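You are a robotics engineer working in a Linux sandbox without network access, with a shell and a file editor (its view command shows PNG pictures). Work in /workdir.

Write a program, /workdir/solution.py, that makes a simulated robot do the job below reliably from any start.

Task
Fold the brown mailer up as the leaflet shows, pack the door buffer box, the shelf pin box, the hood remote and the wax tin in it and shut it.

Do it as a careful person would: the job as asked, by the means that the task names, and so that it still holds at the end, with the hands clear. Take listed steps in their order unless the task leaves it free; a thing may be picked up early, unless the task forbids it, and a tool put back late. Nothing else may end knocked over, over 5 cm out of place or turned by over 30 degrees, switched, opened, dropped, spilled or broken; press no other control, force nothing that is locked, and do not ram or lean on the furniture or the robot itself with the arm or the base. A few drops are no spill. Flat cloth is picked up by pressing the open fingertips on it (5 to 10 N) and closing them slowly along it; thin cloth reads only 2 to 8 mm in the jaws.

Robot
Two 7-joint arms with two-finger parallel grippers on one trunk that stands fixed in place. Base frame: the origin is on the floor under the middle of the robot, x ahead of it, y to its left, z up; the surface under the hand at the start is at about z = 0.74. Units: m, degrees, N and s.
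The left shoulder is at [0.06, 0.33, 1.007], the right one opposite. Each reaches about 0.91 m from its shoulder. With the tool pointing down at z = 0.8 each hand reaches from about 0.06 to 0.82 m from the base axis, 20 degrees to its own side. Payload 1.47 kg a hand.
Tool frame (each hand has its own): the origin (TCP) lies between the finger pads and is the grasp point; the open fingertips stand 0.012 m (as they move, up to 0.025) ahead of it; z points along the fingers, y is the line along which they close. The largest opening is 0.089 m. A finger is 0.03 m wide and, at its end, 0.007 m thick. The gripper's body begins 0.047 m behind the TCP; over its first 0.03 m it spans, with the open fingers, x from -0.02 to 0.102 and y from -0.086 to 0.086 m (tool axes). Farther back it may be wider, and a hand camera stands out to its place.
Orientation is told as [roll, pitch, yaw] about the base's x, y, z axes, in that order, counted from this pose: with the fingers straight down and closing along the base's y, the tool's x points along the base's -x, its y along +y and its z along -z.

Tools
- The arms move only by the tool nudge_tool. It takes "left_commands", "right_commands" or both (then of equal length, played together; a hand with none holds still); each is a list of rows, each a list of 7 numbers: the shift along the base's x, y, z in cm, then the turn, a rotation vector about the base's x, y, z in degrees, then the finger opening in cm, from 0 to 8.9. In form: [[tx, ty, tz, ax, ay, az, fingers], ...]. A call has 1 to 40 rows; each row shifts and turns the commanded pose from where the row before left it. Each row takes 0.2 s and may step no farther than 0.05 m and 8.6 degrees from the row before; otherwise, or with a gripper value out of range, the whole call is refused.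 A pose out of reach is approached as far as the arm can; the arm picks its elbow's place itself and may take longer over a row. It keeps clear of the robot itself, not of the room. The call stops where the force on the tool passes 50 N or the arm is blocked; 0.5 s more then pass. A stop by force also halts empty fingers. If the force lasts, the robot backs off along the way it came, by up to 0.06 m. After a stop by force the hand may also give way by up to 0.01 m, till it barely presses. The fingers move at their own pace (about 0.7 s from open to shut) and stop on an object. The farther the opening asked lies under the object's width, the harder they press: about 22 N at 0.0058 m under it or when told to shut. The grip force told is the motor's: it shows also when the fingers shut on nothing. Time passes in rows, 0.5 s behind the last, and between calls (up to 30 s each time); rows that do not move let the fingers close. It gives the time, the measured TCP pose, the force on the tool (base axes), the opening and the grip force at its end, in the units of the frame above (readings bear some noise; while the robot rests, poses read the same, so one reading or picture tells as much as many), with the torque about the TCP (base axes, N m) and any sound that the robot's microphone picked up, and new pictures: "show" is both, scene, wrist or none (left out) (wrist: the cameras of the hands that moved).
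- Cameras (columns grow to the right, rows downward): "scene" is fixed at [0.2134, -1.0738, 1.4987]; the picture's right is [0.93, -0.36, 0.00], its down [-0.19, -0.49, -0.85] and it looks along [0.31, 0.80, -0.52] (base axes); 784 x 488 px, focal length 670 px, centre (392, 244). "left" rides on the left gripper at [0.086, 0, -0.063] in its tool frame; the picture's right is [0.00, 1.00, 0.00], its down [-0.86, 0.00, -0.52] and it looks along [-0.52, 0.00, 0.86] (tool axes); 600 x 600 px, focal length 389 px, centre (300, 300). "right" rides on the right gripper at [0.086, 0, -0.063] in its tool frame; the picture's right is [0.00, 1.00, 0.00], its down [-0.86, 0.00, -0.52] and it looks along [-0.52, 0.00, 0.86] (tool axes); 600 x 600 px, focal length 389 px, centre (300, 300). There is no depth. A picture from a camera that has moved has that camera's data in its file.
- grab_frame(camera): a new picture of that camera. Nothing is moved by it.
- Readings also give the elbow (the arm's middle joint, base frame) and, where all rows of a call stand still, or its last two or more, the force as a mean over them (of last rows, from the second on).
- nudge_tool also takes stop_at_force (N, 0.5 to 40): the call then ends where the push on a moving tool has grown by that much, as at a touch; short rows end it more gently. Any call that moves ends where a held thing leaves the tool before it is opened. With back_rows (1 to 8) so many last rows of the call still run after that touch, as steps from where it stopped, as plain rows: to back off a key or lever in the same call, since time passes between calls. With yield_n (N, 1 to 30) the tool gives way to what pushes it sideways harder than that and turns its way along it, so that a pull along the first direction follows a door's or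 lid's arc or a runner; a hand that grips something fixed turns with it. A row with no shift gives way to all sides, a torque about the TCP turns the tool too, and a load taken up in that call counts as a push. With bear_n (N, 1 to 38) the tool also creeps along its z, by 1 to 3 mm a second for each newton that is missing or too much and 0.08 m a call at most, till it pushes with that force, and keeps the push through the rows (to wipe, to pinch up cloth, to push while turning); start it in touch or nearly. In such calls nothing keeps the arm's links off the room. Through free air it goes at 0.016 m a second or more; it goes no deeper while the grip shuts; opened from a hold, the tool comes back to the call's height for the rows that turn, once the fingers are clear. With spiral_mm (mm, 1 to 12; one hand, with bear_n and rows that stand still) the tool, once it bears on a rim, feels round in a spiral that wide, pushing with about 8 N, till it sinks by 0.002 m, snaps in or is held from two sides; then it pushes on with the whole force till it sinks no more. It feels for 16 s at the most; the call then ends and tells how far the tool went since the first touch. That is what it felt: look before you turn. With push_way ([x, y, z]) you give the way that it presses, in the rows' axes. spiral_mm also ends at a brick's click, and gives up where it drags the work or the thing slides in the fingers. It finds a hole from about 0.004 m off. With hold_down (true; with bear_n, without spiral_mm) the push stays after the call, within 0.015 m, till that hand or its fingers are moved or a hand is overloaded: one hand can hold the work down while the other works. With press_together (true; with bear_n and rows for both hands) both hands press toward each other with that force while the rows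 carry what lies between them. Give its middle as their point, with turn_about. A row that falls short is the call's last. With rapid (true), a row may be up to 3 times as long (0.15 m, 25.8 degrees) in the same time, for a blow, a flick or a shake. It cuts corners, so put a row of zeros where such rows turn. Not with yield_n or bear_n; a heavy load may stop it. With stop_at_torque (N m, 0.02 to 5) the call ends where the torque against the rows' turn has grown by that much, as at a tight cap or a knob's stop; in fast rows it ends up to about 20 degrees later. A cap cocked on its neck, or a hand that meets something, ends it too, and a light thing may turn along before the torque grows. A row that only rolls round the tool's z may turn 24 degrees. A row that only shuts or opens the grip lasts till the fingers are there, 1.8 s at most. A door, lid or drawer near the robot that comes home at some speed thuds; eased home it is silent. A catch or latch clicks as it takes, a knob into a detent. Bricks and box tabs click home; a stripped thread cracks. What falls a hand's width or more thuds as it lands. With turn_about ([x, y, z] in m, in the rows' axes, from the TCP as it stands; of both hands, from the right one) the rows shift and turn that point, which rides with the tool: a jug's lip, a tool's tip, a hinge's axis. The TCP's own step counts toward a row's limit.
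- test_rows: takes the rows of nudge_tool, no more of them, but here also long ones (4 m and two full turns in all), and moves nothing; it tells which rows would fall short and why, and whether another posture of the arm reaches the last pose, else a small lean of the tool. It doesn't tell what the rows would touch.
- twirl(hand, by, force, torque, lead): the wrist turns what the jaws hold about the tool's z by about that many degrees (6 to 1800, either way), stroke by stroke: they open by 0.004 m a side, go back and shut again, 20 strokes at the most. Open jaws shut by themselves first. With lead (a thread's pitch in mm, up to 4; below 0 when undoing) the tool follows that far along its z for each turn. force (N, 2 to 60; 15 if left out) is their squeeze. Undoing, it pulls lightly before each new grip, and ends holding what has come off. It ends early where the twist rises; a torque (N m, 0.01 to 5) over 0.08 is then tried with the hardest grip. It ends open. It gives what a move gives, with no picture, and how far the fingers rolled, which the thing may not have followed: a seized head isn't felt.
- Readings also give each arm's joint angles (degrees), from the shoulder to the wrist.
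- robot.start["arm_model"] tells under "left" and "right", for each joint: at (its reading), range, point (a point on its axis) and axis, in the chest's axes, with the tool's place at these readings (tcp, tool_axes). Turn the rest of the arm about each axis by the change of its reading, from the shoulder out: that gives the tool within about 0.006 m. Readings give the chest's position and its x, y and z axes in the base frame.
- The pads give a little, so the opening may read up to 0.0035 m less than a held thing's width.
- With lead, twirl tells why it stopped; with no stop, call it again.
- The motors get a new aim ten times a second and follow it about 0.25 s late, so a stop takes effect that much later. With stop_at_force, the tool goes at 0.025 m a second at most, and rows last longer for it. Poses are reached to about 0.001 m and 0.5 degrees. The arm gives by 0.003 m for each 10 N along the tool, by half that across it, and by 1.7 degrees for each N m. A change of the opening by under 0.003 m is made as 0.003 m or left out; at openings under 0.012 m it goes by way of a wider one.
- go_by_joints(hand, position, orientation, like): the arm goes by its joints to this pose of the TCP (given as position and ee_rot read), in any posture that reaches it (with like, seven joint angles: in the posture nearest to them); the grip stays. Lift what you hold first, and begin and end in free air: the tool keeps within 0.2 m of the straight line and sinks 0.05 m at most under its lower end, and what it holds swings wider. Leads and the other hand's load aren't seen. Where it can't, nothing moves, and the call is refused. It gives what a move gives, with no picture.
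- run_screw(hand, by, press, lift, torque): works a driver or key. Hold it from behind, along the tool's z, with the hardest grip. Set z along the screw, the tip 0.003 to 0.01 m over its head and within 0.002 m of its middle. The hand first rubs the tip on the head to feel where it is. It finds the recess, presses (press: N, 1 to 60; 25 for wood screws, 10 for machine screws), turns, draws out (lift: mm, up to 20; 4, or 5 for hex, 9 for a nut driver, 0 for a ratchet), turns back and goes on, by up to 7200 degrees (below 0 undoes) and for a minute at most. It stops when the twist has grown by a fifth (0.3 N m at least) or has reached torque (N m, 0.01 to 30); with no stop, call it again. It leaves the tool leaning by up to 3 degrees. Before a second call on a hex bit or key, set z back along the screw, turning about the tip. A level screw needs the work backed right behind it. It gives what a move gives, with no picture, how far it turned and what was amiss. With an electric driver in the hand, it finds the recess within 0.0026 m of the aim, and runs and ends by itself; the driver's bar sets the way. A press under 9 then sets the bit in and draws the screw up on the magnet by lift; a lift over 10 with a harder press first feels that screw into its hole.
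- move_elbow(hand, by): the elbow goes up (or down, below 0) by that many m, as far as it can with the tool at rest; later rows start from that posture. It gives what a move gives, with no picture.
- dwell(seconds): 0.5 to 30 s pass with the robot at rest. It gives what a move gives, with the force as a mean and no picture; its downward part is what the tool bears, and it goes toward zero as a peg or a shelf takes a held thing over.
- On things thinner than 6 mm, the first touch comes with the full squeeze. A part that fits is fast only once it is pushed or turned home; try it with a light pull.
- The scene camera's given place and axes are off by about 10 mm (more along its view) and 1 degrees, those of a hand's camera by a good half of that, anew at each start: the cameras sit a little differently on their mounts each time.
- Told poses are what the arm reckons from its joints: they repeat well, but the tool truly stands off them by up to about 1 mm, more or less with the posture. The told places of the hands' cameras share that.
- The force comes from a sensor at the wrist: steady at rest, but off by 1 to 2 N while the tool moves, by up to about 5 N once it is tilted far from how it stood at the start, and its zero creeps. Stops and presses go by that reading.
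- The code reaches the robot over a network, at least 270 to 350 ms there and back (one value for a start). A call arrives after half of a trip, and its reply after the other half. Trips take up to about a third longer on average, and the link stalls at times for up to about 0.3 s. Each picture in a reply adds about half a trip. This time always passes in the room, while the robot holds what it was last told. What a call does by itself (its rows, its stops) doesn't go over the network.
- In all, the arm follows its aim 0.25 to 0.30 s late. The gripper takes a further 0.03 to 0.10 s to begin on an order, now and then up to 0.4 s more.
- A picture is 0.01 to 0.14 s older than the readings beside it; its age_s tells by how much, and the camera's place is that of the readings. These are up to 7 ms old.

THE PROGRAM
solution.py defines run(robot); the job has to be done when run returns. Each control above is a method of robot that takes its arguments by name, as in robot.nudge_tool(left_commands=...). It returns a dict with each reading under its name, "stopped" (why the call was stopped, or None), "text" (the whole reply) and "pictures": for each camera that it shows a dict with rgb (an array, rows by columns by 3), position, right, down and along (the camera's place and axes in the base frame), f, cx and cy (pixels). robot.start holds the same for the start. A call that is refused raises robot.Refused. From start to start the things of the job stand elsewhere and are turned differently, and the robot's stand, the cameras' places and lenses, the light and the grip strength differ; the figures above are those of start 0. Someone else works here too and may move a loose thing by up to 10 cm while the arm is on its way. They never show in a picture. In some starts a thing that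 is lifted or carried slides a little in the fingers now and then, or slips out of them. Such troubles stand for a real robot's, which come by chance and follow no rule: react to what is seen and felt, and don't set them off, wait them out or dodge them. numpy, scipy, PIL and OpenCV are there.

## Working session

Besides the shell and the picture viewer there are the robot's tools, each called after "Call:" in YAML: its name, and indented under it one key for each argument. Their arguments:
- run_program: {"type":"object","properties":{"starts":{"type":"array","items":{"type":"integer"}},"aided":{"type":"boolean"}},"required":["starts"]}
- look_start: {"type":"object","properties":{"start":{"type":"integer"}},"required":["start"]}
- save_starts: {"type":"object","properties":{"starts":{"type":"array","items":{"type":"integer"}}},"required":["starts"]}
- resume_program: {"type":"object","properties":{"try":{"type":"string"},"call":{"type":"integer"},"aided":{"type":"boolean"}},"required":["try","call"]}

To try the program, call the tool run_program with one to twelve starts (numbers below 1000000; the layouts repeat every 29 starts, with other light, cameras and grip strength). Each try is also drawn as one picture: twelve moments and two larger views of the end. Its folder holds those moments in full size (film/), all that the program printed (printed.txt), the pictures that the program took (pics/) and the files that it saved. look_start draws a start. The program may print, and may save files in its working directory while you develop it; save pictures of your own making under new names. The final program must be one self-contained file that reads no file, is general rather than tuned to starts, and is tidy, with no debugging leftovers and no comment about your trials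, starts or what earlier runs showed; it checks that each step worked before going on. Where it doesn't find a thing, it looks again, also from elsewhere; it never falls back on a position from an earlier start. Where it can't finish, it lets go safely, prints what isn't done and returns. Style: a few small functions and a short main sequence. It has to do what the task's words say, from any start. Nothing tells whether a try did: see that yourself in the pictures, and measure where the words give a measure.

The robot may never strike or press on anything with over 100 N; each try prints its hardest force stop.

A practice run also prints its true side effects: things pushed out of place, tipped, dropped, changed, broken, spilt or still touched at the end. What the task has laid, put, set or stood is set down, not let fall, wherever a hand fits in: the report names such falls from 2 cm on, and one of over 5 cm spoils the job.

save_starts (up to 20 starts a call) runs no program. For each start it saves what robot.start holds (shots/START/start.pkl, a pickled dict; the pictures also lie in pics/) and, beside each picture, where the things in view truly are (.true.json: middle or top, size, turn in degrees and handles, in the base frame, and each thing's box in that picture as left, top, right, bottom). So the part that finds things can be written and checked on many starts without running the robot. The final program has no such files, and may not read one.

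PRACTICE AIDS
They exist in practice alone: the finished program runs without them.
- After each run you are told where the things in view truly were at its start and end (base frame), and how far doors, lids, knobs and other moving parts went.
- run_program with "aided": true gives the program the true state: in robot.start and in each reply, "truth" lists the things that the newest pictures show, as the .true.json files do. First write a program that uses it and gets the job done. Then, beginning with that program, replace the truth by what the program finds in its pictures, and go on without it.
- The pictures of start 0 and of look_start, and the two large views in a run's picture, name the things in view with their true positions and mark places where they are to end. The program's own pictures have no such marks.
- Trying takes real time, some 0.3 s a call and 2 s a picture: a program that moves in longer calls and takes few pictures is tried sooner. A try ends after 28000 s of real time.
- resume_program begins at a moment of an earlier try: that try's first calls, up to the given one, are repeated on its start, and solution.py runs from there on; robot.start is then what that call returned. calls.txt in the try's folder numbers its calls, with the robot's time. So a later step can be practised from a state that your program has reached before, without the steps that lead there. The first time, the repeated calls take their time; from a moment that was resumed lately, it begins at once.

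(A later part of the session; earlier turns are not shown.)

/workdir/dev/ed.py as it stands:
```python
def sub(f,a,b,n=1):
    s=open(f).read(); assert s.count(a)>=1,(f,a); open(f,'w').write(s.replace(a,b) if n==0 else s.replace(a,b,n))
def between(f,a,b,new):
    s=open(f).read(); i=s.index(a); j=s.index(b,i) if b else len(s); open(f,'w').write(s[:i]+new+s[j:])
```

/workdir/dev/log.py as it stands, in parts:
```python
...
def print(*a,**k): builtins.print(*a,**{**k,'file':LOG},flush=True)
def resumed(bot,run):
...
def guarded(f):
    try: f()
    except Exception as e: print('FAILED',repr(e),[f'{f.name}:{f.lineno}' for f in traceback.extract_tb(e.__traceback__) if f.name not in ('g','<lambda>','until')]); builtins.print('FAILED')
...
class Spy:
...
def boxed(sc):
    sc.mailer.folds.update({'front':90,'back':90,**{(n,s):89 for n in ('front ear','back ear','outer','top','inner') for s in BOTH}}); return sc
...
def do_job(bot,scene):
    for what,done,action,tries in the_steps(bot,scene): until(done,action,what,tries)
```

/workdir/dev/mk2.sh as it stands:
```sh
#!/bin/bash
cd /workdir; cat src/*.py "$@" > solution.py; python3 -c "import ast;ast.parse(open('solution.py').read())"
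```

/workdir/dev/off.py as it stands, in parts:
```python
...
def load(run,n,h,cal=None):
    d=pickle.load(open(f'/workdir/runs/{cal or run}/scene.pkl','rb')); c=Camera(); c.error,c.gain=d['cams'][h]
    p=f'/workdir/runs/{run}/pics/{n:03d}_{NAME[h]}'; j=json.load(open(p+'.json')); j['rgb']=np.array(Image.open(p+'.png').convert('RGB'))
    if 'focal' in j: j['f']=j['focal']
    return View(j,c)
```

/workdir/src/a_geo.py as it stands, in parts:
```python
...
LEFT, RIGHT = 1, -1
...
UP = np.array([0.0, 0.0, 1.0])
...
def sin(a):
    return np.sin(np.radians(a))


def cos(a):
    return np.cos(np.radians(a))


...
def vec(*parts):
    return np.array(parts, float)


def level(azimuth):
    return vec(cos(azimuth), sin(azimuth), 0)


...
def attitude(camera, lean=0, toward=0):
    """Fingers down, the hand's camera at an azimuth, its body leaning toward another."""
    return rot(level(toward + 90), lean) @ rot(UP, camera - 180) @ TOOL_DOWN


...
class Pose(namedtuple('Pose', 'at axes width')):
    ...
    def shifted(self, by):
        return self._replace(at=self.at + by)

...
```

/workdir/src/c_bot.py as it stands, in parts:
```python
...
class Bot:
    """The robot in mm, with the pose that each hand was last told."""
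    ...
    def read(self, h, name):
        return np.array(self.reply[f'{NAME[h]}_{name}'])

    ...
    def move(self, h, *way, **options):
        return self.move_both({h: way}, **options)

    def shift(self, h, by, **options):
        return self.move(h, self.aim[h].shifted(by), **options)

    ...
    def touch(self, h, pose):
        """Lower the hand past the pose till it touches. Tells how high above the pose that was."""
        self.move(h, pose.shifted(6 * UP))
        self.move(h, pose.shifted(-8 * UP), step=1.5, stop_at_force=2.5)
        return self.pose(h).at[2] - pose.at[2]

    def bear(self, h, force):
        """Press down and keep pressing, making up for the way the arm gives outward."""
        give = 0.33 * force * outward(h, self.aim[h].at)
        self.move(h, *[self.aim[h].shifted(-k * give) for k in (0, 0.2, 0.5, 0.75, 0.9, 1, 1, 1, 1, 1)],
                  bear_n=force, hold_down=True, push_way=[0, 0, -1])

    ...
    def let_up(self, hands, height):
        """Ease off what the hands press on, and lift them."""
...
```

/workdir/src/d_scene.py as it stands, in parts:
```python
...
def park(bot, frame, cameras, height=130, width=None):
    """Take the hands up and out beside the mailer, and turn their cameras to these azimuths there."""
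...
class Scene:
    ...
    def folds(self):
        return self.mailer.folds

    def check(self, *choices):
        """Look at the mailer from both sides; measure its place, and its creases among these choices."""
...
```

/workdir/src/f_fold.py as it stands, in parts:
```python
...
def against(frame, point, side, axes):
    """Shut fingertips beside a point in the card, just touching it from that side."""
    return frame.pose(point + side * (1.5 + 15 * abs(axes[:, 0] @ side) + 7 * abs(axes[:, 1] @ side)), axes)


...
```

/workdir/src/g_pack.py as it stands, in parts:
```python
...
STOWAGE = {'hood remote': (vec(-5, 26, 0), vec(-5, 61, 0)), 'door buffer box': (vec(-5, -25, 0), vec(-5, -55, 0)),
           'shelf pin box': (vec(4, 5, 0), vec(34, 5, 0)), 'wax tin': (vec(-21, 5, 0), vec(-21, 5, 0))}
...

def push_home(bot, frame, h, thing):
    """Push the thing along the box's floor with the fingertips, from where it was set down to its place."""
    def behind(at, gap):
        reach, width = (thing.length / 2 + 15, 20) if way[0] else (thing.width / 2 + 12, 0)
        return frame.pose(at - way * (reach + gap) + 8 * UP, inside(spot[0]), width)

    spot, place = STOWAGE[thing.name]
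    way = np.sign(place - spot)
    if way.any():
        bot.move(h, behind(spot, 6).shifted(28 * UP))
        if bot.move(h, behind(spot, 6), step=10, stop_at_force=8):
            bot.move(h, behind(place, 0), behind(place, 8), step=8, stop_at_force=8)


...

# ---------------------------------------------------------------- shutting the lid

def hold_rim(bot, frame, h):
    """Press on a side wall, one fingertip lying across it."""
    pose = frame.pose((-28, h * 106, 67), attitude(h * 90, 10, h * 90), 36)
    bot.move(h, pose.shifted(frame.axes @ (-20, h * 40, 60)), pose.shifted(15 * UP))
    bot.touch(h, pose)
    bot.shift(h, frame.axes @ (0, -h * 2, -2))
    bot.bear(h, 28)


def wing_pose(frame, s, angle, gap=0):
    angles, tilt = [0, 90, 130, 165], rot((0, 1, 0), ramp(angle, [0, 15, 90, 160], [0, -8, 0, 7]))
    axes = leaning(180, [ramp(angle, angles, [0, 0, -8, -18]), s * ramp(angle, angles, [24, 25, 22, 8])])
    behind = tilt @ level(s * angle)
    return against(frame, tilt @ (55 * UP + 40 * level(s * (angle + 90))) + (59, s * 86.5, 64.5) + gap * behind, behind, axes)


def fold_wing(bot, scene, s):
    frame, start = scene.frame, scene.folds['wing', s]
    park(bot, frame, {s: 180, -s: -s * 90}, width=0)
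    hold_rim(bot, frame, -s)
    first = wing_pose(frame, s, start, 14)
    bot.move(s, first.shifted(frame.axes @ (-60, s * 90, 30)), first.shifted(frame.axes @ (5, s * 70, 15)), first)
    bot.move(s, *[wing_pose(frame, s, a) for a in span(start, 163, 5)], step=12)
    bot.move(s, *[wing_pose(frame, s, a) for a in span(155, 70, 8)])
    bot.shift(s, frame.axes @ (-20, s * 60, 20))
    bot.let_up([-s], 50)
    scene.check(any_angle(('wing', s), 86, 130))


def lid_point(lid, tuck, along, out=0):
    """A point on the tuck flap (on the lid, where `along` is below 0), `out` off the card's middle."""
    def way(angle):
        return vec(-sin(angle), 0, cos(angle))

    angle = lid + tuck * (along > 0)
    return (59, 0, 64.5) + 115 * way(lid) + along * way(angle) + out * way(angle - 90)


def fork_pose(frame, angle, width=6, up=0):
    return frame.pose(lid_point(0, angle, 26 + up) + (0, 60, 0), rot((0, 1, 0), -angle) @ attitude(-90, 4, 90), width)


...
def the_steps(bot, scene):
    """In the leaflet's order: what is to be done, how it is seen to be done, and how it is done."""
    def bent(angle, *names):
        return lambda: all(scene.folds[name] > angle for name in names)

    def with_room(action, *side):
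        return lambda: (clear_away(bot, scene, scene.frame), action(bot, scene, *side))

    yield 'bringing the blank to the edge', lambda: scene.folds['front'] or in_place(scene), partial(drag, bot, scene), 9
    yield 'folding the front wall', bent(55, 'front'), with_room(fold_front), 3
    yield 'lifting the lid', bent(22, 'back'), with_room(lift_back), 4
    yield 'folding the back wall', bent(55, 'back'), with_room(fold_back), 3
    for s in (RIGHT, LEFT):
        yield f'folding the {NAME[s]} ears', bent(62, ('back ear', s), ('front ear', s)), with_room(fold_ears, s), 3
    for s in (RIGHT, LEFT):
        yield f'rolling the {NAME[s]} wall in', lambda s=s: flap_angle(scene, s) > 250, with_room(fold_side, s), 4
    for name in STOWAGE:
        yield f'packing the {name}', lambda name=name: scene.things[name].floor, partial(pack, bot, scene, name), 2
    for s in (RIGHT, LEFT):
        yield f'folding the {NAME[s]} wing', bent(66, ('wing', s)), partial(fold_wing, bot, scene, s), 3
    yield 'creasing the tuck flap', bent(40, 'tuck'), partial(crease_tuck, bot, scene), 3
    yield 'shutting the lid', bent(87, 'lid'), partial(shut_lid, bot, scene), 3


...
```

```bash
cd /workdir; cat dev/lg.sh dev/tr.sh dev/log.py dev/e.py dev/x.py; dev/lg.sh 066_start191 | cut -c1-330 | head -60
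```

```text
#!/bin/bash
# lg.sh run [regex of folds to hide]
sed -E "s/ (${2:-XX})=[-0-9]+\/[-0-9]+//g; s/\/-99//g; s/the commanded pose is now the measured one//; s/  +/ /g" /workdir/runs/$1/log.txt | cut -c1-190
#!/bin/bash
# tr.sh run from to [q]
awk -v a=$2 -v b=$3 '$1>=a && $1<=b' /workdir/runs/$1/trace.txt | if [ -z "$4" ]; then sed 's/ q\[[^]]*\]//g'; else cat; fi | sed -E 's/ t[0-9]+ / /; s/stopped in r/STOP/; s/<[a-z_]*//; s/\.[0-9]*//g' | sed -E "s/ (${5:-XX})=-?[0-9]+//g" | cut -c1-210


# ======== dev layer
import pickle, time, traceback
np.set_printoptions(precision=1, suppress=True, linewidth=200)
Frame.__repr__ = lambda s: f'F({s.x:.1f},{s.y:.1f},{s.yaw:.1f})'
TR = {}; TRUTHS={}
import builtins
LOG=open('log.txt','w')
def print(*a,**k): builtins.print(*a,**{**k,'file':LOG},flush=True)
def resumed(bot,run):
    d=pickle.load(open(f'/workdir/runs/{run}/scene.pkl','rb')); sc=Scene.__new__(Scene); sc.bot=bot
    for h in BOTH: bot.cameras[h].error,bot.cameras[h].gain=d['cams'][h]
    sc.edge=Frame(d['edge'][0],0,d['edge'][1]); sh=DESK.points.shape[:2]; sc.table=np.unpackbits(d['table'])[:sh[0]*sh[1]].reshape(sh)>0
    for c in ('scene','left','right'): bot.robot.grab_frame(camera=c)
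    F,A=truth_mailer(); sc.mailer=Mailer(F,{k:v for k,v in A.items() if abs(v)>2}); sc.goal=work_place(sc); sc.things={}
    for n in KINDS:
        t=TR.get(n)
        if t: c=np.array(t['centre'])*1000; sc.things[n]=Thing(n,Frame(c[0],c[1],t['yaw']+90*(n in('hood remote','shelf pin box'))),3*(abs(F.local(c))[:2]<(59,95)).all())
    SC.append(sc); report(0,sc); return sc
def guarded(f):
    try: f()
    except Exception as e: print('FAILED',repr(e),[f'{f.name}:{f.lineno}' for f in traceback.extract_tb(e.__traceback__) if f.name not in ('g','<lambda>','until')]); builtins.print('FAILED')
def short(k): return (''.join(w[0] for w in k[0].split())+k[0][1]*(k[0] in('top','wing'))+'RxL'[k[1]+1]) if isinstance(k,tuple) else k[0]
def tkey(n):
    w=n.split(); s={'left':1,'right':-1}.get(w[0])
    if s is None: return w[0]
    return ({'front':'front ear','back':'back ear','outer':'outer','inner':'inner','wall':'top','lid':'wing'}[w[1]],s)
def truth_mailer():
    T=TR
    if 'brown mailer' not in T: return None
    m=T['brown mailer']; F=Frame(m['centre'][0]*1000,m['centre'][1]*1000,wrap(m['yaw']+90))
    if 'left outer wall' in T and 'right outer wall' in T:
        d=np.array(T['left outer wall']['pivot'])-np.array(T['right outer wall']['pivot']); F=Frame(F.x,F.y,wrap(azimuth_of(d)-90))
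    a={tkey(k):t['now'] for k,t in T.items() if 'now' in t}
    for k,t in T.items():
        if k.endswith(' ear') and k.split()[1] not in a:
            ax=np.array(t['axis']); ax=ax*np.sign(ax[2]+1e-9); a[k.split()[1]]=np.degrees(np.arctan2(ax[2],(F.axes.T@ax)[0]*(1 if 'back' in k else -1))) if ax[2]>.1 else 0
    return F,a
def within(n):
    import inspect
    return any(f.function==n for f in inspect.stack(0)[:9])
class Spy:
    def __init__(s,r): s.r=r; s.start=r.start; s.Refused=r.Refused; s.n=0
    def __getattr__(s,k):
        def call(**kw):
            rep=getattr(s.r,k)(**kw); s.n+=1
            if k=='grab_frame' and rep.get('truth'):
                tr=rep['truth']; tr=tr['things'] if isinstance(tr,dict) else tr
                TR.update({t['name'].replace('brown mailer ',''):t for t in tr})
                TRUTHS[s.n]=(kw['camera'],tr,list(rep['pictures'][kw['camera']]['position'])); pickle.dump(TRUTHS,open('truths.pkl','wb'))
            for l in rep['text'].split('\n'):
                if k!='grab_frame' and not within('let_up') and l and not l.startswith(('t:','left_','right_','chest','pictures')) and 'joints allow' not in l and 'changed by as much' not in l and not ('stop_at_force' in kw and 'grown' in l) and not l.startswith(QUIET): print(f'  >{s.n}',l[:150])
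            if k!='grab_frame': trace(s.n,k,kw,rep)
            return rep
        return call
TRACE=open('trace.txt','w'); SC=[]
def trace(n,k,kw,rep):
    import inspect
    F=SC[0].frame if SC else BASE; b=Bot.__new__(Bot); b.reply=rep
    names=[f.function for f in inspect.stack(0)[2:9] if f.function not in ('move','move_both','shift','g','<lambda>','until','do_job','f','with_room','guarded','run','<module>')][:2]
    o=f'{n} t{rep["t"]:.0f} '+'<'.join(names)+' '+(rep['stopped'] or '')[:12]
    for h in BOTH:
        mv=NAME[h]+'_commands' in kw or kw.get('hand')==NAME[h]
        if mv or np.linalg.norm(b.force(h))>2: o+=f" |{NAME[h][0].upper() if mv else NAME[h][0]} {F.local(b.tip(h))} F{F.axes.T@b.force(h)} w{b.pose(h).width:.0f}"+(f" q{b.read(h,'joint angles').round().astype(int)}" if mv else '')
    tr=rep.get('truth')
    if tr:
        tr=tr['things'] if isinstance(tr,dict) else tr; keepTR=dict(TR); TR.clear(); TR.update({t['name'].replace('brown mailer ',''):t for t in tr})
        t=truth_mailer(); TR.clear(); TR.update(keepTR)
        if t: o+=f' T{F.local(t[0].origin)[:2]} {wrap(t[0].yaw-F.yaw):.1f} '+' '.join(f'{short(k)}={v:.0f}' for k,v in t[1].items() if abs(v)>2)
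    TRACE.write(' '.join(o.split()).replace('[ ','[').replace(' ]',']')+'\n'); TRACE.flush()
QUIET=('hardest press','stops so far')
NOISE='let_up'
def hook(owner,name,after=None,before=None):
    f=getattr(owner,name) if owner else globals()[name]
    def g(*a,**k):
        if before: before(*a)
        r=f(*a,**k)
        if after: after(r,*a)
        return r
    setattr(owner,name,g) if owner else globals().__setitem__(name,g)
def report(seen,sc,*a):
    t=truth_mailer(); f=sc.frame
    if t:
        F,A=t; o=f'err{vec(f.x-F.x,f.y-F.y,wrap(f.yaw-F.yaw))} '+' '.join(f"{short(k)}={v:.0f}/{A.get(k,-99):.0f}" for k,v in sc.folds.items() if abs(v)>.5 or abs(A.get(k,0))>2)
    else: o=' '.join(f"{short(k)}={v:.0f}" for k,v in sc.folds.items() if abs(v)>.5)
    print(f'#{sc.bot.robot.n} {f} {seen or 0:.2f} {o}')
def keep(sc):
    pickle.dump(dict(cams={h:(c.error,c.gain) for h,c in sc.bot.cameras.items()},edge=(sc.edge.x,sc.edge.yaw),table=np.packbits(sc.table)),open('scene.pkl','wb'))
hook(Scene,'check',report,lambda *a:[TR.pop(k) for k in list(TR) if k not in KINDS])
hook(Scene,'__init__',lambda r,sc,b:(SC.append(sc),report(0,sc),print('edge',sc.edge),keep(sc)))
def thing_seen(r,name,views,chart,*a):
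    t=TR.get(name)
    if r is None: print('  not seen',name,t and t['centre'])
    elif t:
        e=vec(r.frame.x-t['centre'][0]*1000,r.frame.y-t['centre'][1]*1000,wrap(2*(r.frame.yaw-t['yaw']-90*(name in('hood remote','shelf pin box'))))/2*(name!='wax tin'))
        if abs(e).max()>3.5: print('  thing off',name,r.frame,e,len(views))
hook(None,'search_thing',thing_seen)
def is_short(r,b,h):
    if r and not within('let_up'): print(f'  SHORT {b.robot.n}',NAME[h],b.pose(h).at-b.aim[h].at,turn_of(b.pose(h).axes@b.aim[h].axes.T),b.force(h),b.read(h,'joint angles').round())
hook(Bot,'fell_short',is_short)
hook(None,'free_spot',lambda r,sc,h,t,z:print(f'#{sc.bot.robot.n} aside',t.name,t.frame,r[:2]))
def rep(bot,F,tag='',hands=BOTH,q=False):
    print(f'  {bot.robot.n}',tag,*[f"|{NAME[h][0]} {F.local(bot.tip(h))} F{F.axes.T@bot.force(h)} w{bot.pose(h).width:.0f}"+(f" q{bot.read(h,'joint angles').round().astype(int)}" if q else '') for h in hands])
for _n in ('drag','fold_front','lift_back','fold_back','fold_ears','fold_side','carry_in','put_right','pull_out','fold_wing','crease_tuck','shut_lid'):
    hook(None,_n,None,lambda b,sc,*a,_n=_n:print(f'== {b.robot.n} {_n}',*[x for x in a if not isinstance(x,Thing)],f't={b.reply.get("t",0):.0f}'))
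hook(None,'pry',lambda r,b,*a:r or print('  pry failed',b.robot.n))
hook(None,'roll_in',lambda r,b,*a:print('  roll_in',r))
hook(None,'lower',lambda r,b,*a:abs(r)>2.5 and print('  lowered',round(r,1)))
def box_seen(r,b,sc,h,name,*a):
    r=sc.things[name]; t=TR.get(name); print('  in box',name,r.floor,sc.frame.local(r.frame.origin)[:2],t and (sc.frame.local(np.array(t['centre'])*1000),t['yaw'],t['tilt']))
hook(None,'find_packed',box_seen)
def boxed(sc):
    sc.mailer.folds.update({'front':90,'back':90,**{(n,s):89 for n in ('front ear','back ear','outer','top','inner') for s in BOTH}}); return sc
hook(None,'check_lid',lambda r,b,sc:report(0,sc))
def do_job(bot,scene):
    for what,done,action,tries in the_steps(bot,scene): until(done,action,what,tries)
def run(robot):
    bot=Bot(Spy(robot))
    def f():
        do_job(bot,Scene(bot)); builtins.print('DONE')
    guarded(f)
def run(robot):
    bot=Bot(Spy(robot))
    def f():
        scene=resumed(bot,'061_start95'); scene.folds.update({'front':90,'back':90,**{(n,RIGHT):89 for n in ('front ear','back ear','outer','top','inner')}}); scene.check()
        do_job(bot,scene); builtins.print('DONE')
    guarded(f)
 not seen hood remote [0.62, -0.505, 0.748]
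#16 F(545.8,-215.4,13.8) 0.00 err[-1.2 0.6 -0. ] 
edge F(387.9,0.0,0.0)
== 16 drag t=50
#23 aside door buffer box F(802.0,-384.0,34.0) [ 710. -379.]
#48 F(545.9,-215.8,13.8) 0.96 err[-1.1 0.2 0. ] 
#55 aside shelf pin box F(594.0,258.0,256.0) [593. 257.]
#71 aside wax tin F(713.0,25.0,0.0) [677. 134.]
#91 F(493.8,-69.0,-1.2) 0.76 err[-1.2 -0. -0. ] 
== 91 drag t=212
#102 F(485.8,-61.2,-0.1) 0.76 err[-1.2 -0.2 -0.1] 
== 102 fold_front t=233
#117 F(488.1,-61.5,0.7) 0.88 err[-0.9 -0.5 -0.1] f=12/0
== 117 fold_front t=277
#132 F(492.5,-60.3,1.1) 0.90 err[-0.5 -0.3 -0.1] f=66/68
== 132 lift_back t=319
#160 F(490.8,-60.6,0.3) 0.87 err[-1.2 -0.6 -0.3] f=66/68 b=21/20 l=10
== 160 lift_back t=384
#174 F(491.6,-60.9,0.3) 0.88 err[-1.4 -0.9 0. ] f=66/68 b=29 l=11
== 174 fold_back t=417
#188 F(490.9,-60.5,0.0) 0.87 err[-1.1 -0.5 0. ] f=66/68 b=68/68 l=14
== 188 fold_ears -1 t=452
#207 F(491.1,-60.3,-0.2) 0.83 err[-0.9 0.7 -0.2] f=57/60 b=60/60 l=16 feR=83/80 beR=78/77
== 207 fold_ears 1 t=515
#225 F(490.4,-60.8,-0.0) 0.87 err[-1.6 0.2 -0. ] f=55/59 b=57/57 l=11 feL=83/80 beL=80/78 feR=85/80 beR=77/77
== 225 fold_side -1 t=577
 >269 heard: click, click
 >270 stopped in row 7 (right hand): the force on the tool passed its limit at 52 N (the readings are from after the stop); the commanded pose is now the me
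 roll_in True
#277 F(498.3,-58.4,-2.4) 0.97 err[-0.7 -0.4 -0.4] f=90/91 b=88/88 l=8 feL=87/80 beL=87/76 feR=85 beR=88/90 oR=90/90 toR=91/93 iR=90
#284 aside wax tin F(676.1,131.7,0.0) [686. 164.]
== 293 fold_side 1 t=742
 >330 heard: click, click
 roll_in True
#337 F(502.8,-63.3,-1.7) 0.95 err[-1.2 -0.3 -0.2] f=89/89 b=89/89 l=9 feL=84 beL=84 oL=91/90 toL=91/82 iL=90 feR=84/90 beR=84/90 oR=89/90 toR=93/93 iR=90/86
== 337 carry_in hood remote t=845
 lowered 61.3
#361 F(504.3,23.8,11.9) 0.96 err[-0.7 -0.2 -0.1] f=89/89 b=90/89 l=9/9 feL=85/90 beL=85/90 oL=92/90 toL=92/82 iL=90/98 feR=82 beR=83 oR=89 toR=96 iR=91
 in box hood remote 0 [ -94.1 -354. ] (array([ -93.3, -355.2, 8. ]), 88.0, 0)
== 361 carry_in hood remote t=914
 lowered 64.7
#383 F(468.2,134.4,26.1) 0.94 err[-0.8 0.4 0.1] f=90/89 b=90/89 l=11/10 feL=84/90 beL=84/90 oL=87/90 toL=91/82 iL=90/98 feR=82 beR=82 oR=89 toR=96 iR=91
 in box hood remote 0 [ -95.3 -383.5] (array([ -94. , -385.3, 8. ]), -78.0, 0)
== 383 carry_in hood remote t=972
 lowered 64.5
#404 F(410.3,233.9,39.4) 0.92 err[-0.7 -0.1 0.4] f=93/90 b=90/89 l=11/11 feL=84/90 beL=83/90 oL=84/90 toL=92/82 iL=90/98 feR=85 beR=84 oR=90 toR=96 iR=91
 in box hood remote 0 [ -93.1 -382.7] (array([ -93. , -384.1, 8. ]), 116.0, 0)
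== 404 carry_in hood remote t=1028
 lowered 71.2
#432 F(323.2,293.0,48.4) 0.57 err[ -9.8 21. -21.6] f=95/90 b=100/90 l=11/11 feL=84 beL=67 oL=84 toL=92 iL=90 feR=74 beR=83/90 oR=90/90 toR=98/93 iR=93
 in box hood remote 0 [ -39.5 -378.6] (array([ -37.4, -379.5, 8. ]), -51.0, 0)
== 432 carry_in hood remote t=1097
 lowered 26.6
FAILED Failed('the mailer is not as it should be') ['guarded:1572', 'f:1671', 'do_job:1667', 'pack:1388', 'carry_in:1375', 'find_packed:1342', 'search:797', 'check:781']
```

```bash
cd /workdir; H='feR|beR|oR|toR|iR|feL|beL|oL|toL|iL'; dev/tr.sh 066_start191 132 160 '' "$H"; echo; dev/tr.sh 066_start191 345 353 '' "f|b|$H"; echo; dev/lg.sh 066_start294 "$H" | head -40
```

```text
133 travel |L [-17 253 105] F[0 -0 0] w56 |R [-15 -256 109] F[-0 -0 0] w56 T[0 0] 0 f=68
134 come_down |L [-10 48 18] F[1 -0 0] w56 T[0 0] -0 f=68
135 touch |L [-10 48 10] F[0 -0 0] w56 T[0 0] -0 f=68
136 touch STOP |L [-10 48 6] F[0 -0 1] w56 T[0 0] -0 f=68
137 bear |L [-10 48 5] F[-0 -1 23] w58 T[0 0] -0 f=68
138 come_down |l [-10 48 5] F[-0 -1 24] w58 |R [203 -97 34] F[0 0 1] w59 T[0 0] -0 f=68
139 touch |l [-10 48 6] F[-0 -1 23] w58 |R [203 -98 15] F[0 0 0] w59 T[0 0] -0 f=68
140 touch STOP |l [-10 48 5] F[-0 -1 23] w58 |R [203 -98 8] F[0 1 0] w59 T[0 0] -0 f=68
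141 pry |l [-10 48 6] F[-0 -1 23] w58 |R [203 -98 8] F[-0 -0 3] w60 T[0 0] -0 f=68
142 pry |l [-10 48 5] F[-0 -1 23] w58 |R [197 -95 7] F[1 -0 3] w60 T[0 0] -0 f=68
143 pry |l [-10 48 5] F[-0 -1 23] w58 |R [195 -94 8] F[5 -0 2] w60 T[0 0] -0 f=68
144 pry |l [-10 48 5] F[-1 0 24] w58 |R [192 -95 25] F[6 -0 0] w60 T[-0 0] -0 wiR=3 f=68 l=3 b=4
145 pry |l [-10 48 5] F[-1 0 24] w58 |R [188 -95 46] F[5 -0 0] w60 T[-0 0] -0 wiR=6 f=68 l=7 b=8
146 pry |l [-10 48 5] F[-1 0 24] w58 |R [182 -95 64] F[5 -0 1] w60 T[-0 0] -0 wiR=9 f=68 l=11 b=12
147 pry |l [-10 48 5] F[-1 0 24] w58 |R [173 -95 81] F[6 -0 1] w60 T[-0 0] -0 wiR=11 f=68 l=14 b=17
148 pry |l [-10 48 5] F[-1 0 24] w58 |R [163 -95 97] F[5 -1 1] w60 T[-0 0] -0 wiR=12 f=68 b=23 l=14
149 pry |l [-10 48 5] F[-1 0 24] w58 |R [152 -94 112] F[5 -2 2] w60 T[-0 0] -0 wiR=12 f=68 b=30 l=14
150 pry |l [-10 48 5] F[-1 0 24] w58 |R [138 -94 125] F[5 -1 3] w60 T[-0 0] -0 wiR=12 f=68 b=36 l=14
151 pry |l [-10 48 5] F[-1 0 24] w58 |R [156 -97 128] F[0 1 0] w59 T[-0 0] -0 f=68 b=9
152 lift_back |l [-10 48 5] F[-1 -0 24] w58 |R [198 -106 18] F[0 0 0] w76 T[-0 0] -0 f=68 b=8
153 lift_back |l [-11 48 5] F[-1 0 24] w58 |R [50 -106 158] F[3 -0 9] w78 T[-0 0] -1 f=68 b=64 l=24
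154 lift_back |l [-11 48 5] F[-1 -0 24] w58 |R [166 -108 73] F[3 -0 2] w77 T[-0 0] -1 f=68 b=18 l=14
155 lift_back |l [-11 48 5] F[-1 -0 24] w58 |R [168 -135 138] F[-0 0 0] w76 T[-0 0] -1 f=68 b=20
156 let_up STOP |L [-9 48 6] F[0 -0 1] w55 T[-0 0] -1 f=68 b=20
157 let_up |L [-10 49 65] F[0 -0 0] w55 T[-0 0] -1 f=68 b=20
158 travel |L [16 255 238] F[0 -0 0] w89 |R [8 -254 237] F[-0 0 -0] w89 T[-0 0] -0 f=68 b=20

345 set_in |R [129 -438 35] F[0 -0 0] w36 T[1 0] -0 l=9
346 travel |R [-7 -281 35] F[-0 -0 -0] w36 T[1 0] 0
347 travel |R [-11 -280 35] F[0 -0 -0] w36 T[1 0] 0
348 set_in |R [-7 25 82] F[-0 -0 -0] w36 T[-3 87] 12 l=10
349 lower STOP |R [-6 25 67] F[0 -0 0] w36 T[-0 87] 13 l=9
350 set_in |R [-10 -279 34] F[-0 -0 -0] w36 T[-0 87] 13 l=9
351 lower STOP |R [-10 -279 3] F[-0 -0 0] w36 T[-0 87] 13 l=9
352 grip |R [-10 -279 3] F[-0 -0 0] w41 T[-0 87] 13 l=9
353 find_packed |R [-25 -280 166] F[0 -0 -0] w41 T[-0 87] 13 l=9

#13 F(613.4,51.8,147.2) 0.00 err[ 1.4 -0.2 -0. ] 
edge F(390.3,0.0,-0.0)
== 13 drag t=18
#20 aside shelf pin box F(520.0,342.0,48.0) [584. 359.]
 not seen wax tin [0.861, 0.364, 0.749]
 not seen wax tin [0.861, 0.364, 0.749]
#52 F(613.5,52.4,147.2) 0.95 err[ 1.5 0.4 -0. ] 
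#59 aside wax tin F(862.0,364.0,0.0) [707. 365.]
#79 F(550.0,-8.4,98.9) 0.94 err[ 1. -0.4 -0.1] 
== 79 drag t=158
#90 F(509.2,4.2,50.4) 0.93 err[0.2 0.2 0.4] 
== 90 drag t=184
#102 F(480.2,41.0,4.5) 0.78 err[ 1.2 -0. -0.1] 
== 102 drag t=212
#113 F(487.7,49.6,0.5) 0.80 err[ 0.7 0.6 -0.1] 
== 113 fold_front t=232
#128 F(491.0,49.8,1.6) 0.92 err[ 1. 0.8 -0.1] f=66/68
== 128 lift_back t=276
#157 F(490.2,50.6,0.8) 0.90 err[ 1.2 0.6 -0.1] f=66/68 b=19/20 l=13
== 157 lift_back t=338
#171 F(490.8,50.2,0.8) 0.89 err[ 0.8 0.2 -0.2] f=66/68 b=27/28 l=13
== 171 fold_back t=372
#185 F(490.7,50.0,0.6) 0.91 err[ 0.7 0. -0.4] f=66/68 b=67/67 l=13
== 185 fold_ears -1 t=405
#204 F(490.5,50.9,0.3) 0.90 err[0.5 0.9 0.3] f=56/59 b=59/59 l=11
== 204 fold_ears 1 t=464
#222 F(491.0,50.7,0.2) 0.88 err[1. 0.7 0.2] f=57/59 b=56/55 l=11
== 222 fold_side -1 t=523
 >268 heard: click, click
 roll_in True
#275 F(499.5,51.1,-1.4) 0.96 err[ 0.5 0.1 -0.4] f=88/87 b=87/87 l=9
#282 aside shelf pin box F(584.7,356.9,48.0) [608. 356.]
== 291 fold_side 1 t=694
 >327 heard: click, click
 roll_in True
#335 F(504.1,47.9,-0.7) 0.98 err[ 1.1 -0.1 -0.1] f=90/89 b=89/89 l=9
== 335 carry_in hood remote t=798
 lowered 61.4
#357 F(495.2,161.6,15.1) 0.89 err[ 1.2 -0.4 0.1] f=90/89 b=90/89 l=9/9
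 in box hood remote 0 [-105.9 -377. ] (array([-106.4, -379. , 8. ]), -91.0, 0)
```

```bash
cd /workdir; for r in runs/06[0-6]_*; do echo -n "$(basename $r): "; grep -o ' l=[-0-9]*/[-0-9]*' $r/log.txt | sed 's/ l=//; s/\/-99//' | tr '\n' ' '; echo; done; python3 - <<'E'
import pickle
T=pickle.load(open('/workdir/runs/066_start191/truths.pkl','rb'))
seen=set()
for n,(c,tr,p) in T.items():
    for t in tr:
        if t['name'] in ('brown mailer lid','lid','brown mailer back wall') and t['name'] not in seen: seen.add(t['name']); print(n,t)
E
```

```text
060_start29: 86/91 
061_start126: 4 7 5 4 3 3 2 3 3 2 4 
061_start162: 6 7 5 4 4 4 5 4/4 4/4 
061_start228: 3 4 3 2 2 2 2 2 2 
061_start260: 1 4 3 2 2 2 2 2 3 
061_start62: 3 4 3 2 2 1 1 2 2 
061_start95: 1 6 1 1 2 3 2/2 2 
062_start95: 
063_start95: 
064_start95: 
065_start95: 80/79 79/79 80/79 79/79 80/79 79/79 
066_start155: 3 4 4 3 2 2 2 2 2 2 1 1 1 84 87/89 
066_start191: 10 11 14 16 11 8 9 9/9 11/10 11/11 11/11 
066_start257: 3 5 3 2 2 2 2 2 2 2 1 2 85 87/90 
066_start289: 2 4 3 1 1 2 2 2 1 1 3 85 88/91 
066_start294: 13 13 13 11 11 9 9 9/9 9 11/10 15/11 12/11 
066_start91: 3 5 1 1 1 2 2 3 3 
9 {'name': 'brown mailer back wall', 'centre': [0.635, -0.194, 0.741], 'moves': 'turns', 'axis': [0.24, -0.97, 0.0], 'pivot': [0.605, -0.202, 0.741], 'now': -0.0, 'shut_open': [90.0, 0.0]}
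9 {'name': 'brown mailer lid', 'centre': [0.721, -0.173, 0.741], 'moves': 'turns', 'axis': [0.24, -0.97, 0.0], 'pivot': [0.666, -0.186, 0.741], 'now': -0.0, 'shut_open': [90.0, 0.0]}
```

```bash
cd /workdir; python3 - <<'E'
exec(open('dev/ed.py').read())
f='src/g_pack.py'
sub(f,'''def push_home(bot, frame, h, thing):''','''def hold_rim(bot, frame, h):
    """Press on a side wall, one fingertip lying across it."""
    pose = frame.pose((-28, h * 106, 67), attitude(h * 90, 10, h * 90), 36)
    bot.move(h, pose.shifted(frame.axes @ (-20, h * 40, 60)), pose.shifted(15 * UP))
    bot.touch(h, pose)
    bot.shift(h, frame.axes @ (0, -h * 2, -2))
    bot.bear(h, 28)


def lid_point(lid, tuck, along, out=0):
    """A point on the tuck flap (on the lid, where `along` is below 0), `out` off the card's middle."""
    def way(angle):
        return vec(-sin(angle), 0, cos(angle))

    angle = lid + tuck * (along > 0)
    return (59, 0, 64.5) + 115 * way(lid) + along * way(angle) + out * way(angle - 90)


def stand_lid_up(bot, scene):
    """Bend a lid that leans over the box back, far enough for it to spring upright."""
    def pose(lid):
        return against(frame, lid_point(lid, 0, -25) + (0, 55, 0), level(180), attitude(180, 30, 155))

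    frame, start = scene.frame, scene.folds['lid']
    park(bot, frame, {LEFT: 180, RIGHT: -90}, 160, 0)
    hold_rim(bot, frame, RIGHT)
    clear = pose(start + 16)
    bot.move(LEFT, clear.shifted(frame.axes @ (-20, 120, 0)), clear)
    bot.move(LEFT, pose(0), pose(-9 - 0.8 * start), clear, step=8)
    bot.shift(LEFT, frame.axes @ (-20, 120, 0))
    bot.let_up([RIGHT], 50)
    scene.check([{'lid': 1}])


def push_home(bot, frame, h, thing):''')
s=open(f).read()
i=s.index('# ---------------------------------------------------------------- shutting the lid')
a=s.index('def hold_rim',i); b=s.index('def wing_pose'); s=s[:a]+s[b:]
a=s.index('def lid_point',i); b=s.index('def fork_pose'); s=s[:a]+s[b:]
s=s.replace("""    for name in STOWAGE:
        yield f'packing""","""    yield 'standing the lid upright', lambda: scene.folds['lid'] < 4, partial(stand_lid_up, bot, scene), 3
    for name in STOWAGE:
        yield f'packing""")
open(f,'w').write(s)
sub('dev/log.py',"'fold_side','carry_in'","'fold_side','stand_lid_up','carry_in'")
E
cat > dev/x.py <<'E'
def run(robot):
    bot=Bot(Spy(robot))
    def f():
        scene=boxed(resumed(bot,'066_start191' if robot.start['t']>825 else '066_start294')); scene.folds['lid']=8; scene.check()
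        do_job(bot,scene); builtins.print('DONE')
    guarded(f)
E
dev/mk2.sh dev/log.py dev/x.py; dev/lg.sh 066_start91 'f|b|feR|beR|oR|toR|iR|feL|beL|oL|toL|iL' | tail -22; dev/lg.sh 066_start257 'f|b|feR|beR|oR|toR|iR|feL|beL|oL|toL|iL' | grep -B2 -A2 'limit'; cat dev/off.py
```

```text
 in box shelf pin box 0 [ 40.8 276.7] (array([ 39.8, 279.7, 9. ]), -165.0, 0)
== 349 carry_in shelf pin box t=846
 lowered -6.2
#372 F(492.6,43.1,0.4) 0.95 err[ 0.6 0.1 -0.2] l=1
 not seen hood remote [0.484, 0.103, 0.751]
 in box shelf pin box 3 [32. 4.8] (array([32.4, 5.7, 12. ]), -90.0, 0)
== 372 carry_in wax tin t=903
 lowered 3.1
#392 F(492.7,43.0,0.4) 0.95 err[ 0.7 0. -0.1] l=1
 not seen hood remote [0.484, 0.103, 0.751]
 in box wax tin 3 [-22. 1.2] (array([-21.7, 3.2, 12. ]), 116.0, 0)
== 392 fold_wing -1 t=956
#408 F(492.6,42.2,0.3) 0.98 err[ 0.6 -0.8 0.3] l=2 wiR=88/85
== 408 fold_wing 1 t=1017
#425 F(495.3,40.9,-0.7) 0.96 err[ 0.3 -0.1 0.2] wiL=131/82 wiR=89/85
== 425 crease_tuck t=1069
#441 F(495.5,42.0,-0.6) 0.94 err[ 0.5 -0. 0.3] l=2 t=24/50 wiL=139/82 wiR=90/85
== 441 crease_tuck t=1114
#459 F(495.6,42.4,-0.5) 0.92 err[ 0.6 -0.6 0.1] l=3 t=24/62 wiL=140/82 wiR=89/85
== 459 crease_tuck t=1160
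#475 F(496.1,43.0,-0.6) 0.92 err[ 0.1 -0. 0.2] l=3 t=16/64 wiL=146/82 wiR=88/85
FAILED Failed('creasing the tuck flap did not work') ['guarded:1572', 'f:1671', 'do_job:1667']
 in box shelf pin box 3 [31. 6.2] (array([33.5, 4.5, 12. ]), -90.0, 0)
== 392 carry_in wax tin t=935
 >403 stopped in row 21 (left hand): the force on the tool passed its limit at 50 N (the readings are from after the stop); the commanded pose is now the me
 lowered 3.0
#412 F(489.5,48.8,-0.4) 0.97 err[-0.5 0.8 -0.1] l=1
import sys,json,pickle,glob
from PIL import Image
exec(''.join(open(f).read() for f in sorted(glob.glob('/workdir/src/*.py'))))
np.set_printoptions(precision=2,suppress=True,linewidth=200)
Frame.__repr__ = lambda s: f'F({s.x:.1f},{s.y:.1f},{s.yaw:.1f})'
def load(run,n,h,cal=None):
    d=pickle.load(open(f'/workdir/runs/{cal or run}/scene.pkl','rb')); c=Camera(); c.error,c.gain=d['cams'][h]
    p=f'/workdir/runs/{run}/pics/{n:03d}_{NAME[h]}'; j=json.load(open(p+'.json')); j['rgb']=np.array(Image.open(p+'.png').convert('RGB'))
    if 'focal' in j: j['f']=j['focal']
    return View(j,c)
```

Call:
resume_program:
  try: "066_start191"
  call: 337
  aided: true

```text
start 191: the program ran to its end; ended at 1356 s after 181 calls; force stops 1, the hardest at 52 N; side effects: none; picture: runs/067_start191/film.png
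truly, at the start (base frame, m): brown mailer middle [0.547, -0.216, 0.741], turned -76.0 degrees; door buffer box middle [0.802, -0.386, 0.748], turned 34.0 degrees; brown mailer inside top [0.551, -0.215, 0.743], turned -76.0 degrees; shelf pin box middle [0.544, 0.235, 0.749], turned 167.0 degrees; hood remote middle [0.62, -0.505, 0.748], turned 174.0 degrees; wax tin middle [0.713, 0.024, 0.749], turned 47.0 degrees; brown mailer left inner wall middle [0.499, -0.022, 0.741], turned to 0.0 degrees (shut 90.0, open 0.0); brown mailer left wall top middle [0.508, -0.056, 0.741], turned to 0.0 degrees (shut 90.0, open 0.0); brown mailer left outer wall middle [0.516, -0.089, 0.741], turned to -0.0 degrees (shut 90.0, open 0.0); brown mailer left front ear middle [0.432, -0.119, 0.741], turned to -0.0 degrees (shut 90.0, open 0.0); brown mailer left back ear middle [0.605, -0.077, 0.741], turned to 0.0 degrees (shut 90.0, open 0.0); brown mailer right front ear middle [0.49, -0.355, 0.741], turned to -0.0 degrees (shut 90.0, open 0.0); brown mailer left lid wing middle [0.696, -0.065, 0.741], turned to 0.0 degrees (shut 90.0, open 0.0); brown mailer right inner wall middle [0.595, -0.409, 0.741], turned to 0.0 degrees (shut 90.0, open 0.0); brown mailer front wall middle [0.46, -0.237, 0.741], turned to 0.0 degrees (shut 90.0, open 0.0); brown mailer right wall top middle [0.587, -0.376, 0.741], turned to 0.0 degrees (shut 90.0, open 0.0)
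truly, at the end (base frame, m): brown mailer middle [0.506, -0.061, 0.741], turned -92.0 degrees; brown mailer left wall top middle [0.509, 0.034, 0.805], turned to 87.7 degrees (shut 90.0, open 0.0); brown mailer right wall top middle [0.503, -0.157, 0.804], turned to 92.8 degrees (shut 90.0, open 0.0); brown mailer left outer wall middle [0.509, 0.037, 0.773], turned to 89.6 degrees (shut 90.0, open 0.0); brown mailer left lid wing middle [0.509, 0.026, 0.779], turned to 89.0 degrees (shut 90.0, open 0.0); brown mailer right outer wall middle [0.503, -0.16, 0.773], turned to 89.6 degrees (shut 90.0, open 0.0); brown mailer left inner wall middle [0.508, 0.03, 0.774], turned to 91.6 degrees (shut 90.0, open 0.0); brown mailer right lid wing middle [0.504, -0.149, 0.779], turned to 89.0 degrees (shut 90.0, open 0.0); brown mailer right inner wall middle [0.503, -0.153, 0.773], turned to 86.6 degrees (shut 90.0, open 0.0); brown mailer lid middle [0.506, -0.061, 0.803], turned to 90.8 degrees (shut 90.0, open 0.0); brown mailer back wall middle [0.564, -0.063, 0.773], turned to 91.2 degrees (shut 90.0, open 0.0); brown mailer tuck flap middle [0.449, -0.06, 0.772], turned to 88.8 degrees (shut 90.0, open 0.0); brown mailer front wall middle [0.446, -0.06, 0.773], turned to 89.2 degrees (shut 90.0, open 0.0)
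truly, parts that move: brown mailer left inner wall turns from 90 (shut) to 0 (open) degrees: 0 at the start, 0 to 109.6 on the way, 91.6 at the end; brown mailer left wall top turns from 90 (shut) to 0 (open) degrees: 0 at the start, -0.7 to 98.2 on the way, 87.7 at the end; brown mailer left outer wall turns from 90 (shut) to 0 (open) degrees: -0 at the start, -0 to 90.4 on the way, 89.6 at the end; brown mailer left front ear turns from 90 (shut) to 0 (open) degrees: -0 at the start, -0.3 to 137.9 on the way, 89.5 at the end; brown mailer left back ear turns from 90 (shut) to 0 (open) degrees: 0 at the start, -0.4 to 132.6 on the way, 89.5 at the end; brown mailer right front ear turns from 90 (shut) to 0 (open) degrees: -0 at the start, -0.3 to 137.8 on the way, 89.5 at the end; brown mailer left lid wing turns from 90 (shut) to 0 (open) degrees: 0 at the start, -1.1 to 154.9 on the way, 89 at the end; brown mailer right inner wall turns from 90 (shut) to 0 (open) degrees: 0 at the start, 0 to 109.2 on the way, 86.6 at the end
DONE
```

```bash
cd /workdir; H='feR|beR|oR|toR|iR|feL|beL|oL|toL|iL'; dev/lg.sh 067_start191 "f|b|$H"; dev/tr.sh 067_start191 8 22 '' "f|$H"; echo; dev/tr.sh 066_start257 400 405 q "f|b|$H"; echo;  dev/tr.sh 066_start191 266 272 '' "f|b|feR|beR|feL|beL"; ls runs/066_start91/pics | tail -12 | grep png; head -c 600 runs/066_start91/calls.txt | tail -c 300
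```

```text
#3 F(504.0,-63.0,-1.5) 0.00 err[0. 0. 0.]
#6 F(503.0,-63.0,-1.6) 0.92 err[-1. 0. -0.1] l=8
== 6 stand_lid_up t=850
#21 F(503.3,-62.3,-1.9) 0.92 err[-0.7 -0.3 -0.2] l=-1
== 21 carry_in hood remote t=894
#45 F(503.3,-62.2,-1.8) 0.93 err[-0.7 -0.2 -0.1]
 in box hood remote 3 [-6. 61.8] (array([-4.3, 61.1, 11. ]), 88.0, 0)
== 45 carry_in door buffer box t=953
#68 F(503.5,-62.3,-1.9) 0.93 err[-0.5 -0.3 -0.1] l=-1
 in box door buffer box 3 [ -3.2 -54.1] (array([ -0.7, -54.8, 11. ]), 178.0, 0)
== 68 carry_in shelf pin box t=1010
 lowered -6.3
#91 F(503.8,-62.1,-1.9) 0.94 err[-0.2 -0.1 -0.1] l=-1
 not seen hood remote [0.501, 0.0, 0.751]
 in box shelf pin box 3 [32.8 6.1] (array([31.1, 6.1, 12. ]), -92.0, 0)
== 91 carry_in wax tin t=1071
#111 F(503.7,-62.0,-1.8) 0.94 err[-0.3 -0. -0.1] l=-1
 not seen hood remote [0.502, 0.005, 0.751]
 in box wax tin 3 [-20.2 7.4] (array([-20.9, 7.4, 12. ]), 134.0, 0)
== 111 fold_wing -1 t=1130
#128 F(504.5,-61.6,-1.4) 0.98 err[-0.5 0.4 -0.2] wiR=84/82
== 128 fold_wing 1 t=1194
#144 F(505.4,-62.2,-1.7) 0.98 err[-0.6 -0.2 0.1] l=-1 wiL=72/80 wiR=81/82
== 144 crease_tuck t=1248
#160 F(505.1,-61.6,-1.4) 0.99 err[-0.9 0.4 0.3] l=1 t=56/49 wiL=71/80 wiR=82/82
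== 160 shut_lid t=1297
#178 F(505.2,-61.3,-1.6) 0.97 err[-0.8 -0.3 0.1] l=85/91 t=90/89 wiL=69/89 wiR=82/89
#181 F(505.4,-61.8,-1.9) 0.00 err[-0.6 -0.8 -0.1] l=87/91 t=90/89 wiL=90/89 wiR=90/89
8 hold_rim |R [-27 -107 82] F[-0 0 0] w36 T[1 -0] -0 l=9 b=89
9 touch |R [-27 -106 73] F[0 0 0] w36 T[1 -0] -0 l=9 b=89
10 touch STOP |R [-27 -106 64] F[-0 0 1] w36 T[1 -0] -0 l=9 b=89
11 hold_rim |R [-26 -104 64] F[-0 -0 4] w36 T[1 1] -0 l=9 b=89
12 bear |R [-27 -105 63] F[-0 0 28] w38 T[1 1] -0 l=9 b=89
13 stand_lid_up |L [7 54 146] F[0 -0 0] w0 |r [-28 -105 63] F[-1 0 28] w38 T[1 1] -0 l=9 b=89
14 stand_lid_up |L [7 54 145] F[0 -0 0] w0 |r [-28 -105 63] F[-1 0 28] w38 T[1 1] -0 b=89
15 stand_lid_up |L [-12 174 145] F[-0 -0 0] w0 |r [-28 -105 63] F[-0 -0 27] w38 T[1 1] -0 b=89
16 let_up STOP |R [-28 -105 64] F[1 0 2] w35 T[1 1] -0 b=89
17 let_up |R [-29 -105 112] F[-0 0 0] w35 T[1 1] -0 b=89
18 travel |L [6 254 235] F[0 -0 0] w89 |R [19 -255 236] F[-0 -0 0] w89 T[1 1] -0 b=89
19 travel |L [6 254 237] F[0 -0 0] w89 |R [19 -255 236] F[-0 -0 0] w89 T[1 1] -0 b=89
22 travel |R [131 -438 155] F[-0 -0 0] w89 T[0 0] -0 b=89

400 set_in |L [218 302 37] F[-0 -0 -0] w47 q[1 46 -3 78 3 56 87] T[0 -0] 0
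401 travel |L [-7 277 38] F[0 -0 -0] w47 q[-58 16 57 137 -22 36 -164] T[0 -0] 0
402 set_in |L [-20 2 85] F[0 -0 -0] w47 q[-21 25 59 119 -28 51 -127] T[0 -0] 0
403 lower STOP |L [-19 3 11] F[0 0 -0] w47 q[-14 34 49 120 -38 43 -120] T[0 -0] 0
404 grip |L [-19 3 12] F[-0 0 -0] w53 q[-14 34 49 120 -38 43 -120] T[0 -0] 0
405 carry_in |L [-19 3 43] F[0 0 -0] w53 q[-16 30 53 120 -34 46 -123] T[0 -0] 0

266 grip |l [0 96 52] F[0 0 5] w18 |R [-8 -95 12] F[-0 0 0] w24 T[2 -0] 0 iR=105 oR=90 toR=74
267 roll_in |l [0 96 52] F[0 0 5] w18 |R [-8 -95 83] F[0 -0 -0] w24 T[2 -0] 0 toR=74 iR=105 oR=90
268 roll_in |l [0 96 52] F[0 0 5] w18 |R [-7 -94 80] F[0 0 -0] w0 T[2 -0] 0 toR=74 iR=105 oR=90
269 roll_in |l [0 96 53] F[0 0 5] w18 |R [-8 -95 66] F[-0 -0 2] w0 T[2 -0] 0 toR=80 iR=99 oR=90
270 roll_in STOP |l [0 96 53] F[0 0 3] w18 |R [-8 -93 65] F[-3 -0 8] w0 T[2 0] 0 toR=93 iR=86 oR=90
271 roll_in |l [0 96 52] F[0 -0 3] w18 |R [-8 -96 108] F[-0 -0 -0] w0 T[2 0] 0 toR=93 oR=90 iR=86
272 let_up |L [0 96 54] F[0 -0 1] w18 T[4 -0] 0 toR=93 oR=90 iR=86
496_left.png
497_right.png
515_left.png
516_right.png
531_left.png
532_right.png
me
16 38.6 s nudge_tool
17 38.9 s grab_frame
18 42.2 s nudge_tool
19 44.3 s nudge_tool
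20 46.4 s nudge_tool
21 48.4 s nudge_tool
22 50.2 s nudge_tool
23 51.7 s nudge_tool
24 53.0 s nudge_tool
25 54.9 s nudge_tool
26 55.2 s grab_frame
27 58.2 s nudge_tool
28 58.6 s grab_frame
29 61.7 s nudge_tool
30 
```

```bash
cd /workdir; grep -H 'passed its limit' runs/06*/log.txt | cut -c1-140; for r in runs/066*; do grep -h 'roll_in' $r/trace.txt | grep -o '|[LR] \[[^]]*\] F\[[^]]*\]' | awk '{gsub(/\]/,"",$NF); if ($NF+0>22) printf "%s ", $NF}'; echo; done; python3 - <<'E'
exec(open('/workdir/dev/off.py').read())
import glob,os
print(sorted(os.listdir('/workdir/runs/066_start91/pics'))[-28:])
E
```

```text
runs/061_start126/log.txt:  >360 stopped in row 3 (right hand): the force on the tool passed its limit at 50 N (the readings are from after 
runs/066_start191/log.txt:  >270 stopped in row 7 (right hand): the force on the tool passed its limit at 52 N (the readings are from after 
runs/066_start257/log.txt:  >403 stopped in row 21 (left hand): the force on the tool passed its limit at 50 N (the readings are from after 
43.3 32. 
23.5 38.6 
36.4 43.8 
46.3 39.8 
35. 43.7 
35.8 47.4 
['428_left.json', '428_left.png', '441_left.json', '441_left.png', '444_left.json', '444_left.png', '445_right.json', '445_right.png', '461_left.json', '461_left.png', '462_right.json', '462_right.png', '479_left.json', '479_left.png', '480_right.json', '480_right.png', '496_left.json', '496_left.png', '497_right.json', '497_right.png', '515_left.json', '515_left.png', '516_right.json', '516_right.png', '531_left.json', '531_left.png', '532_right.json', '532_right.png']
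```

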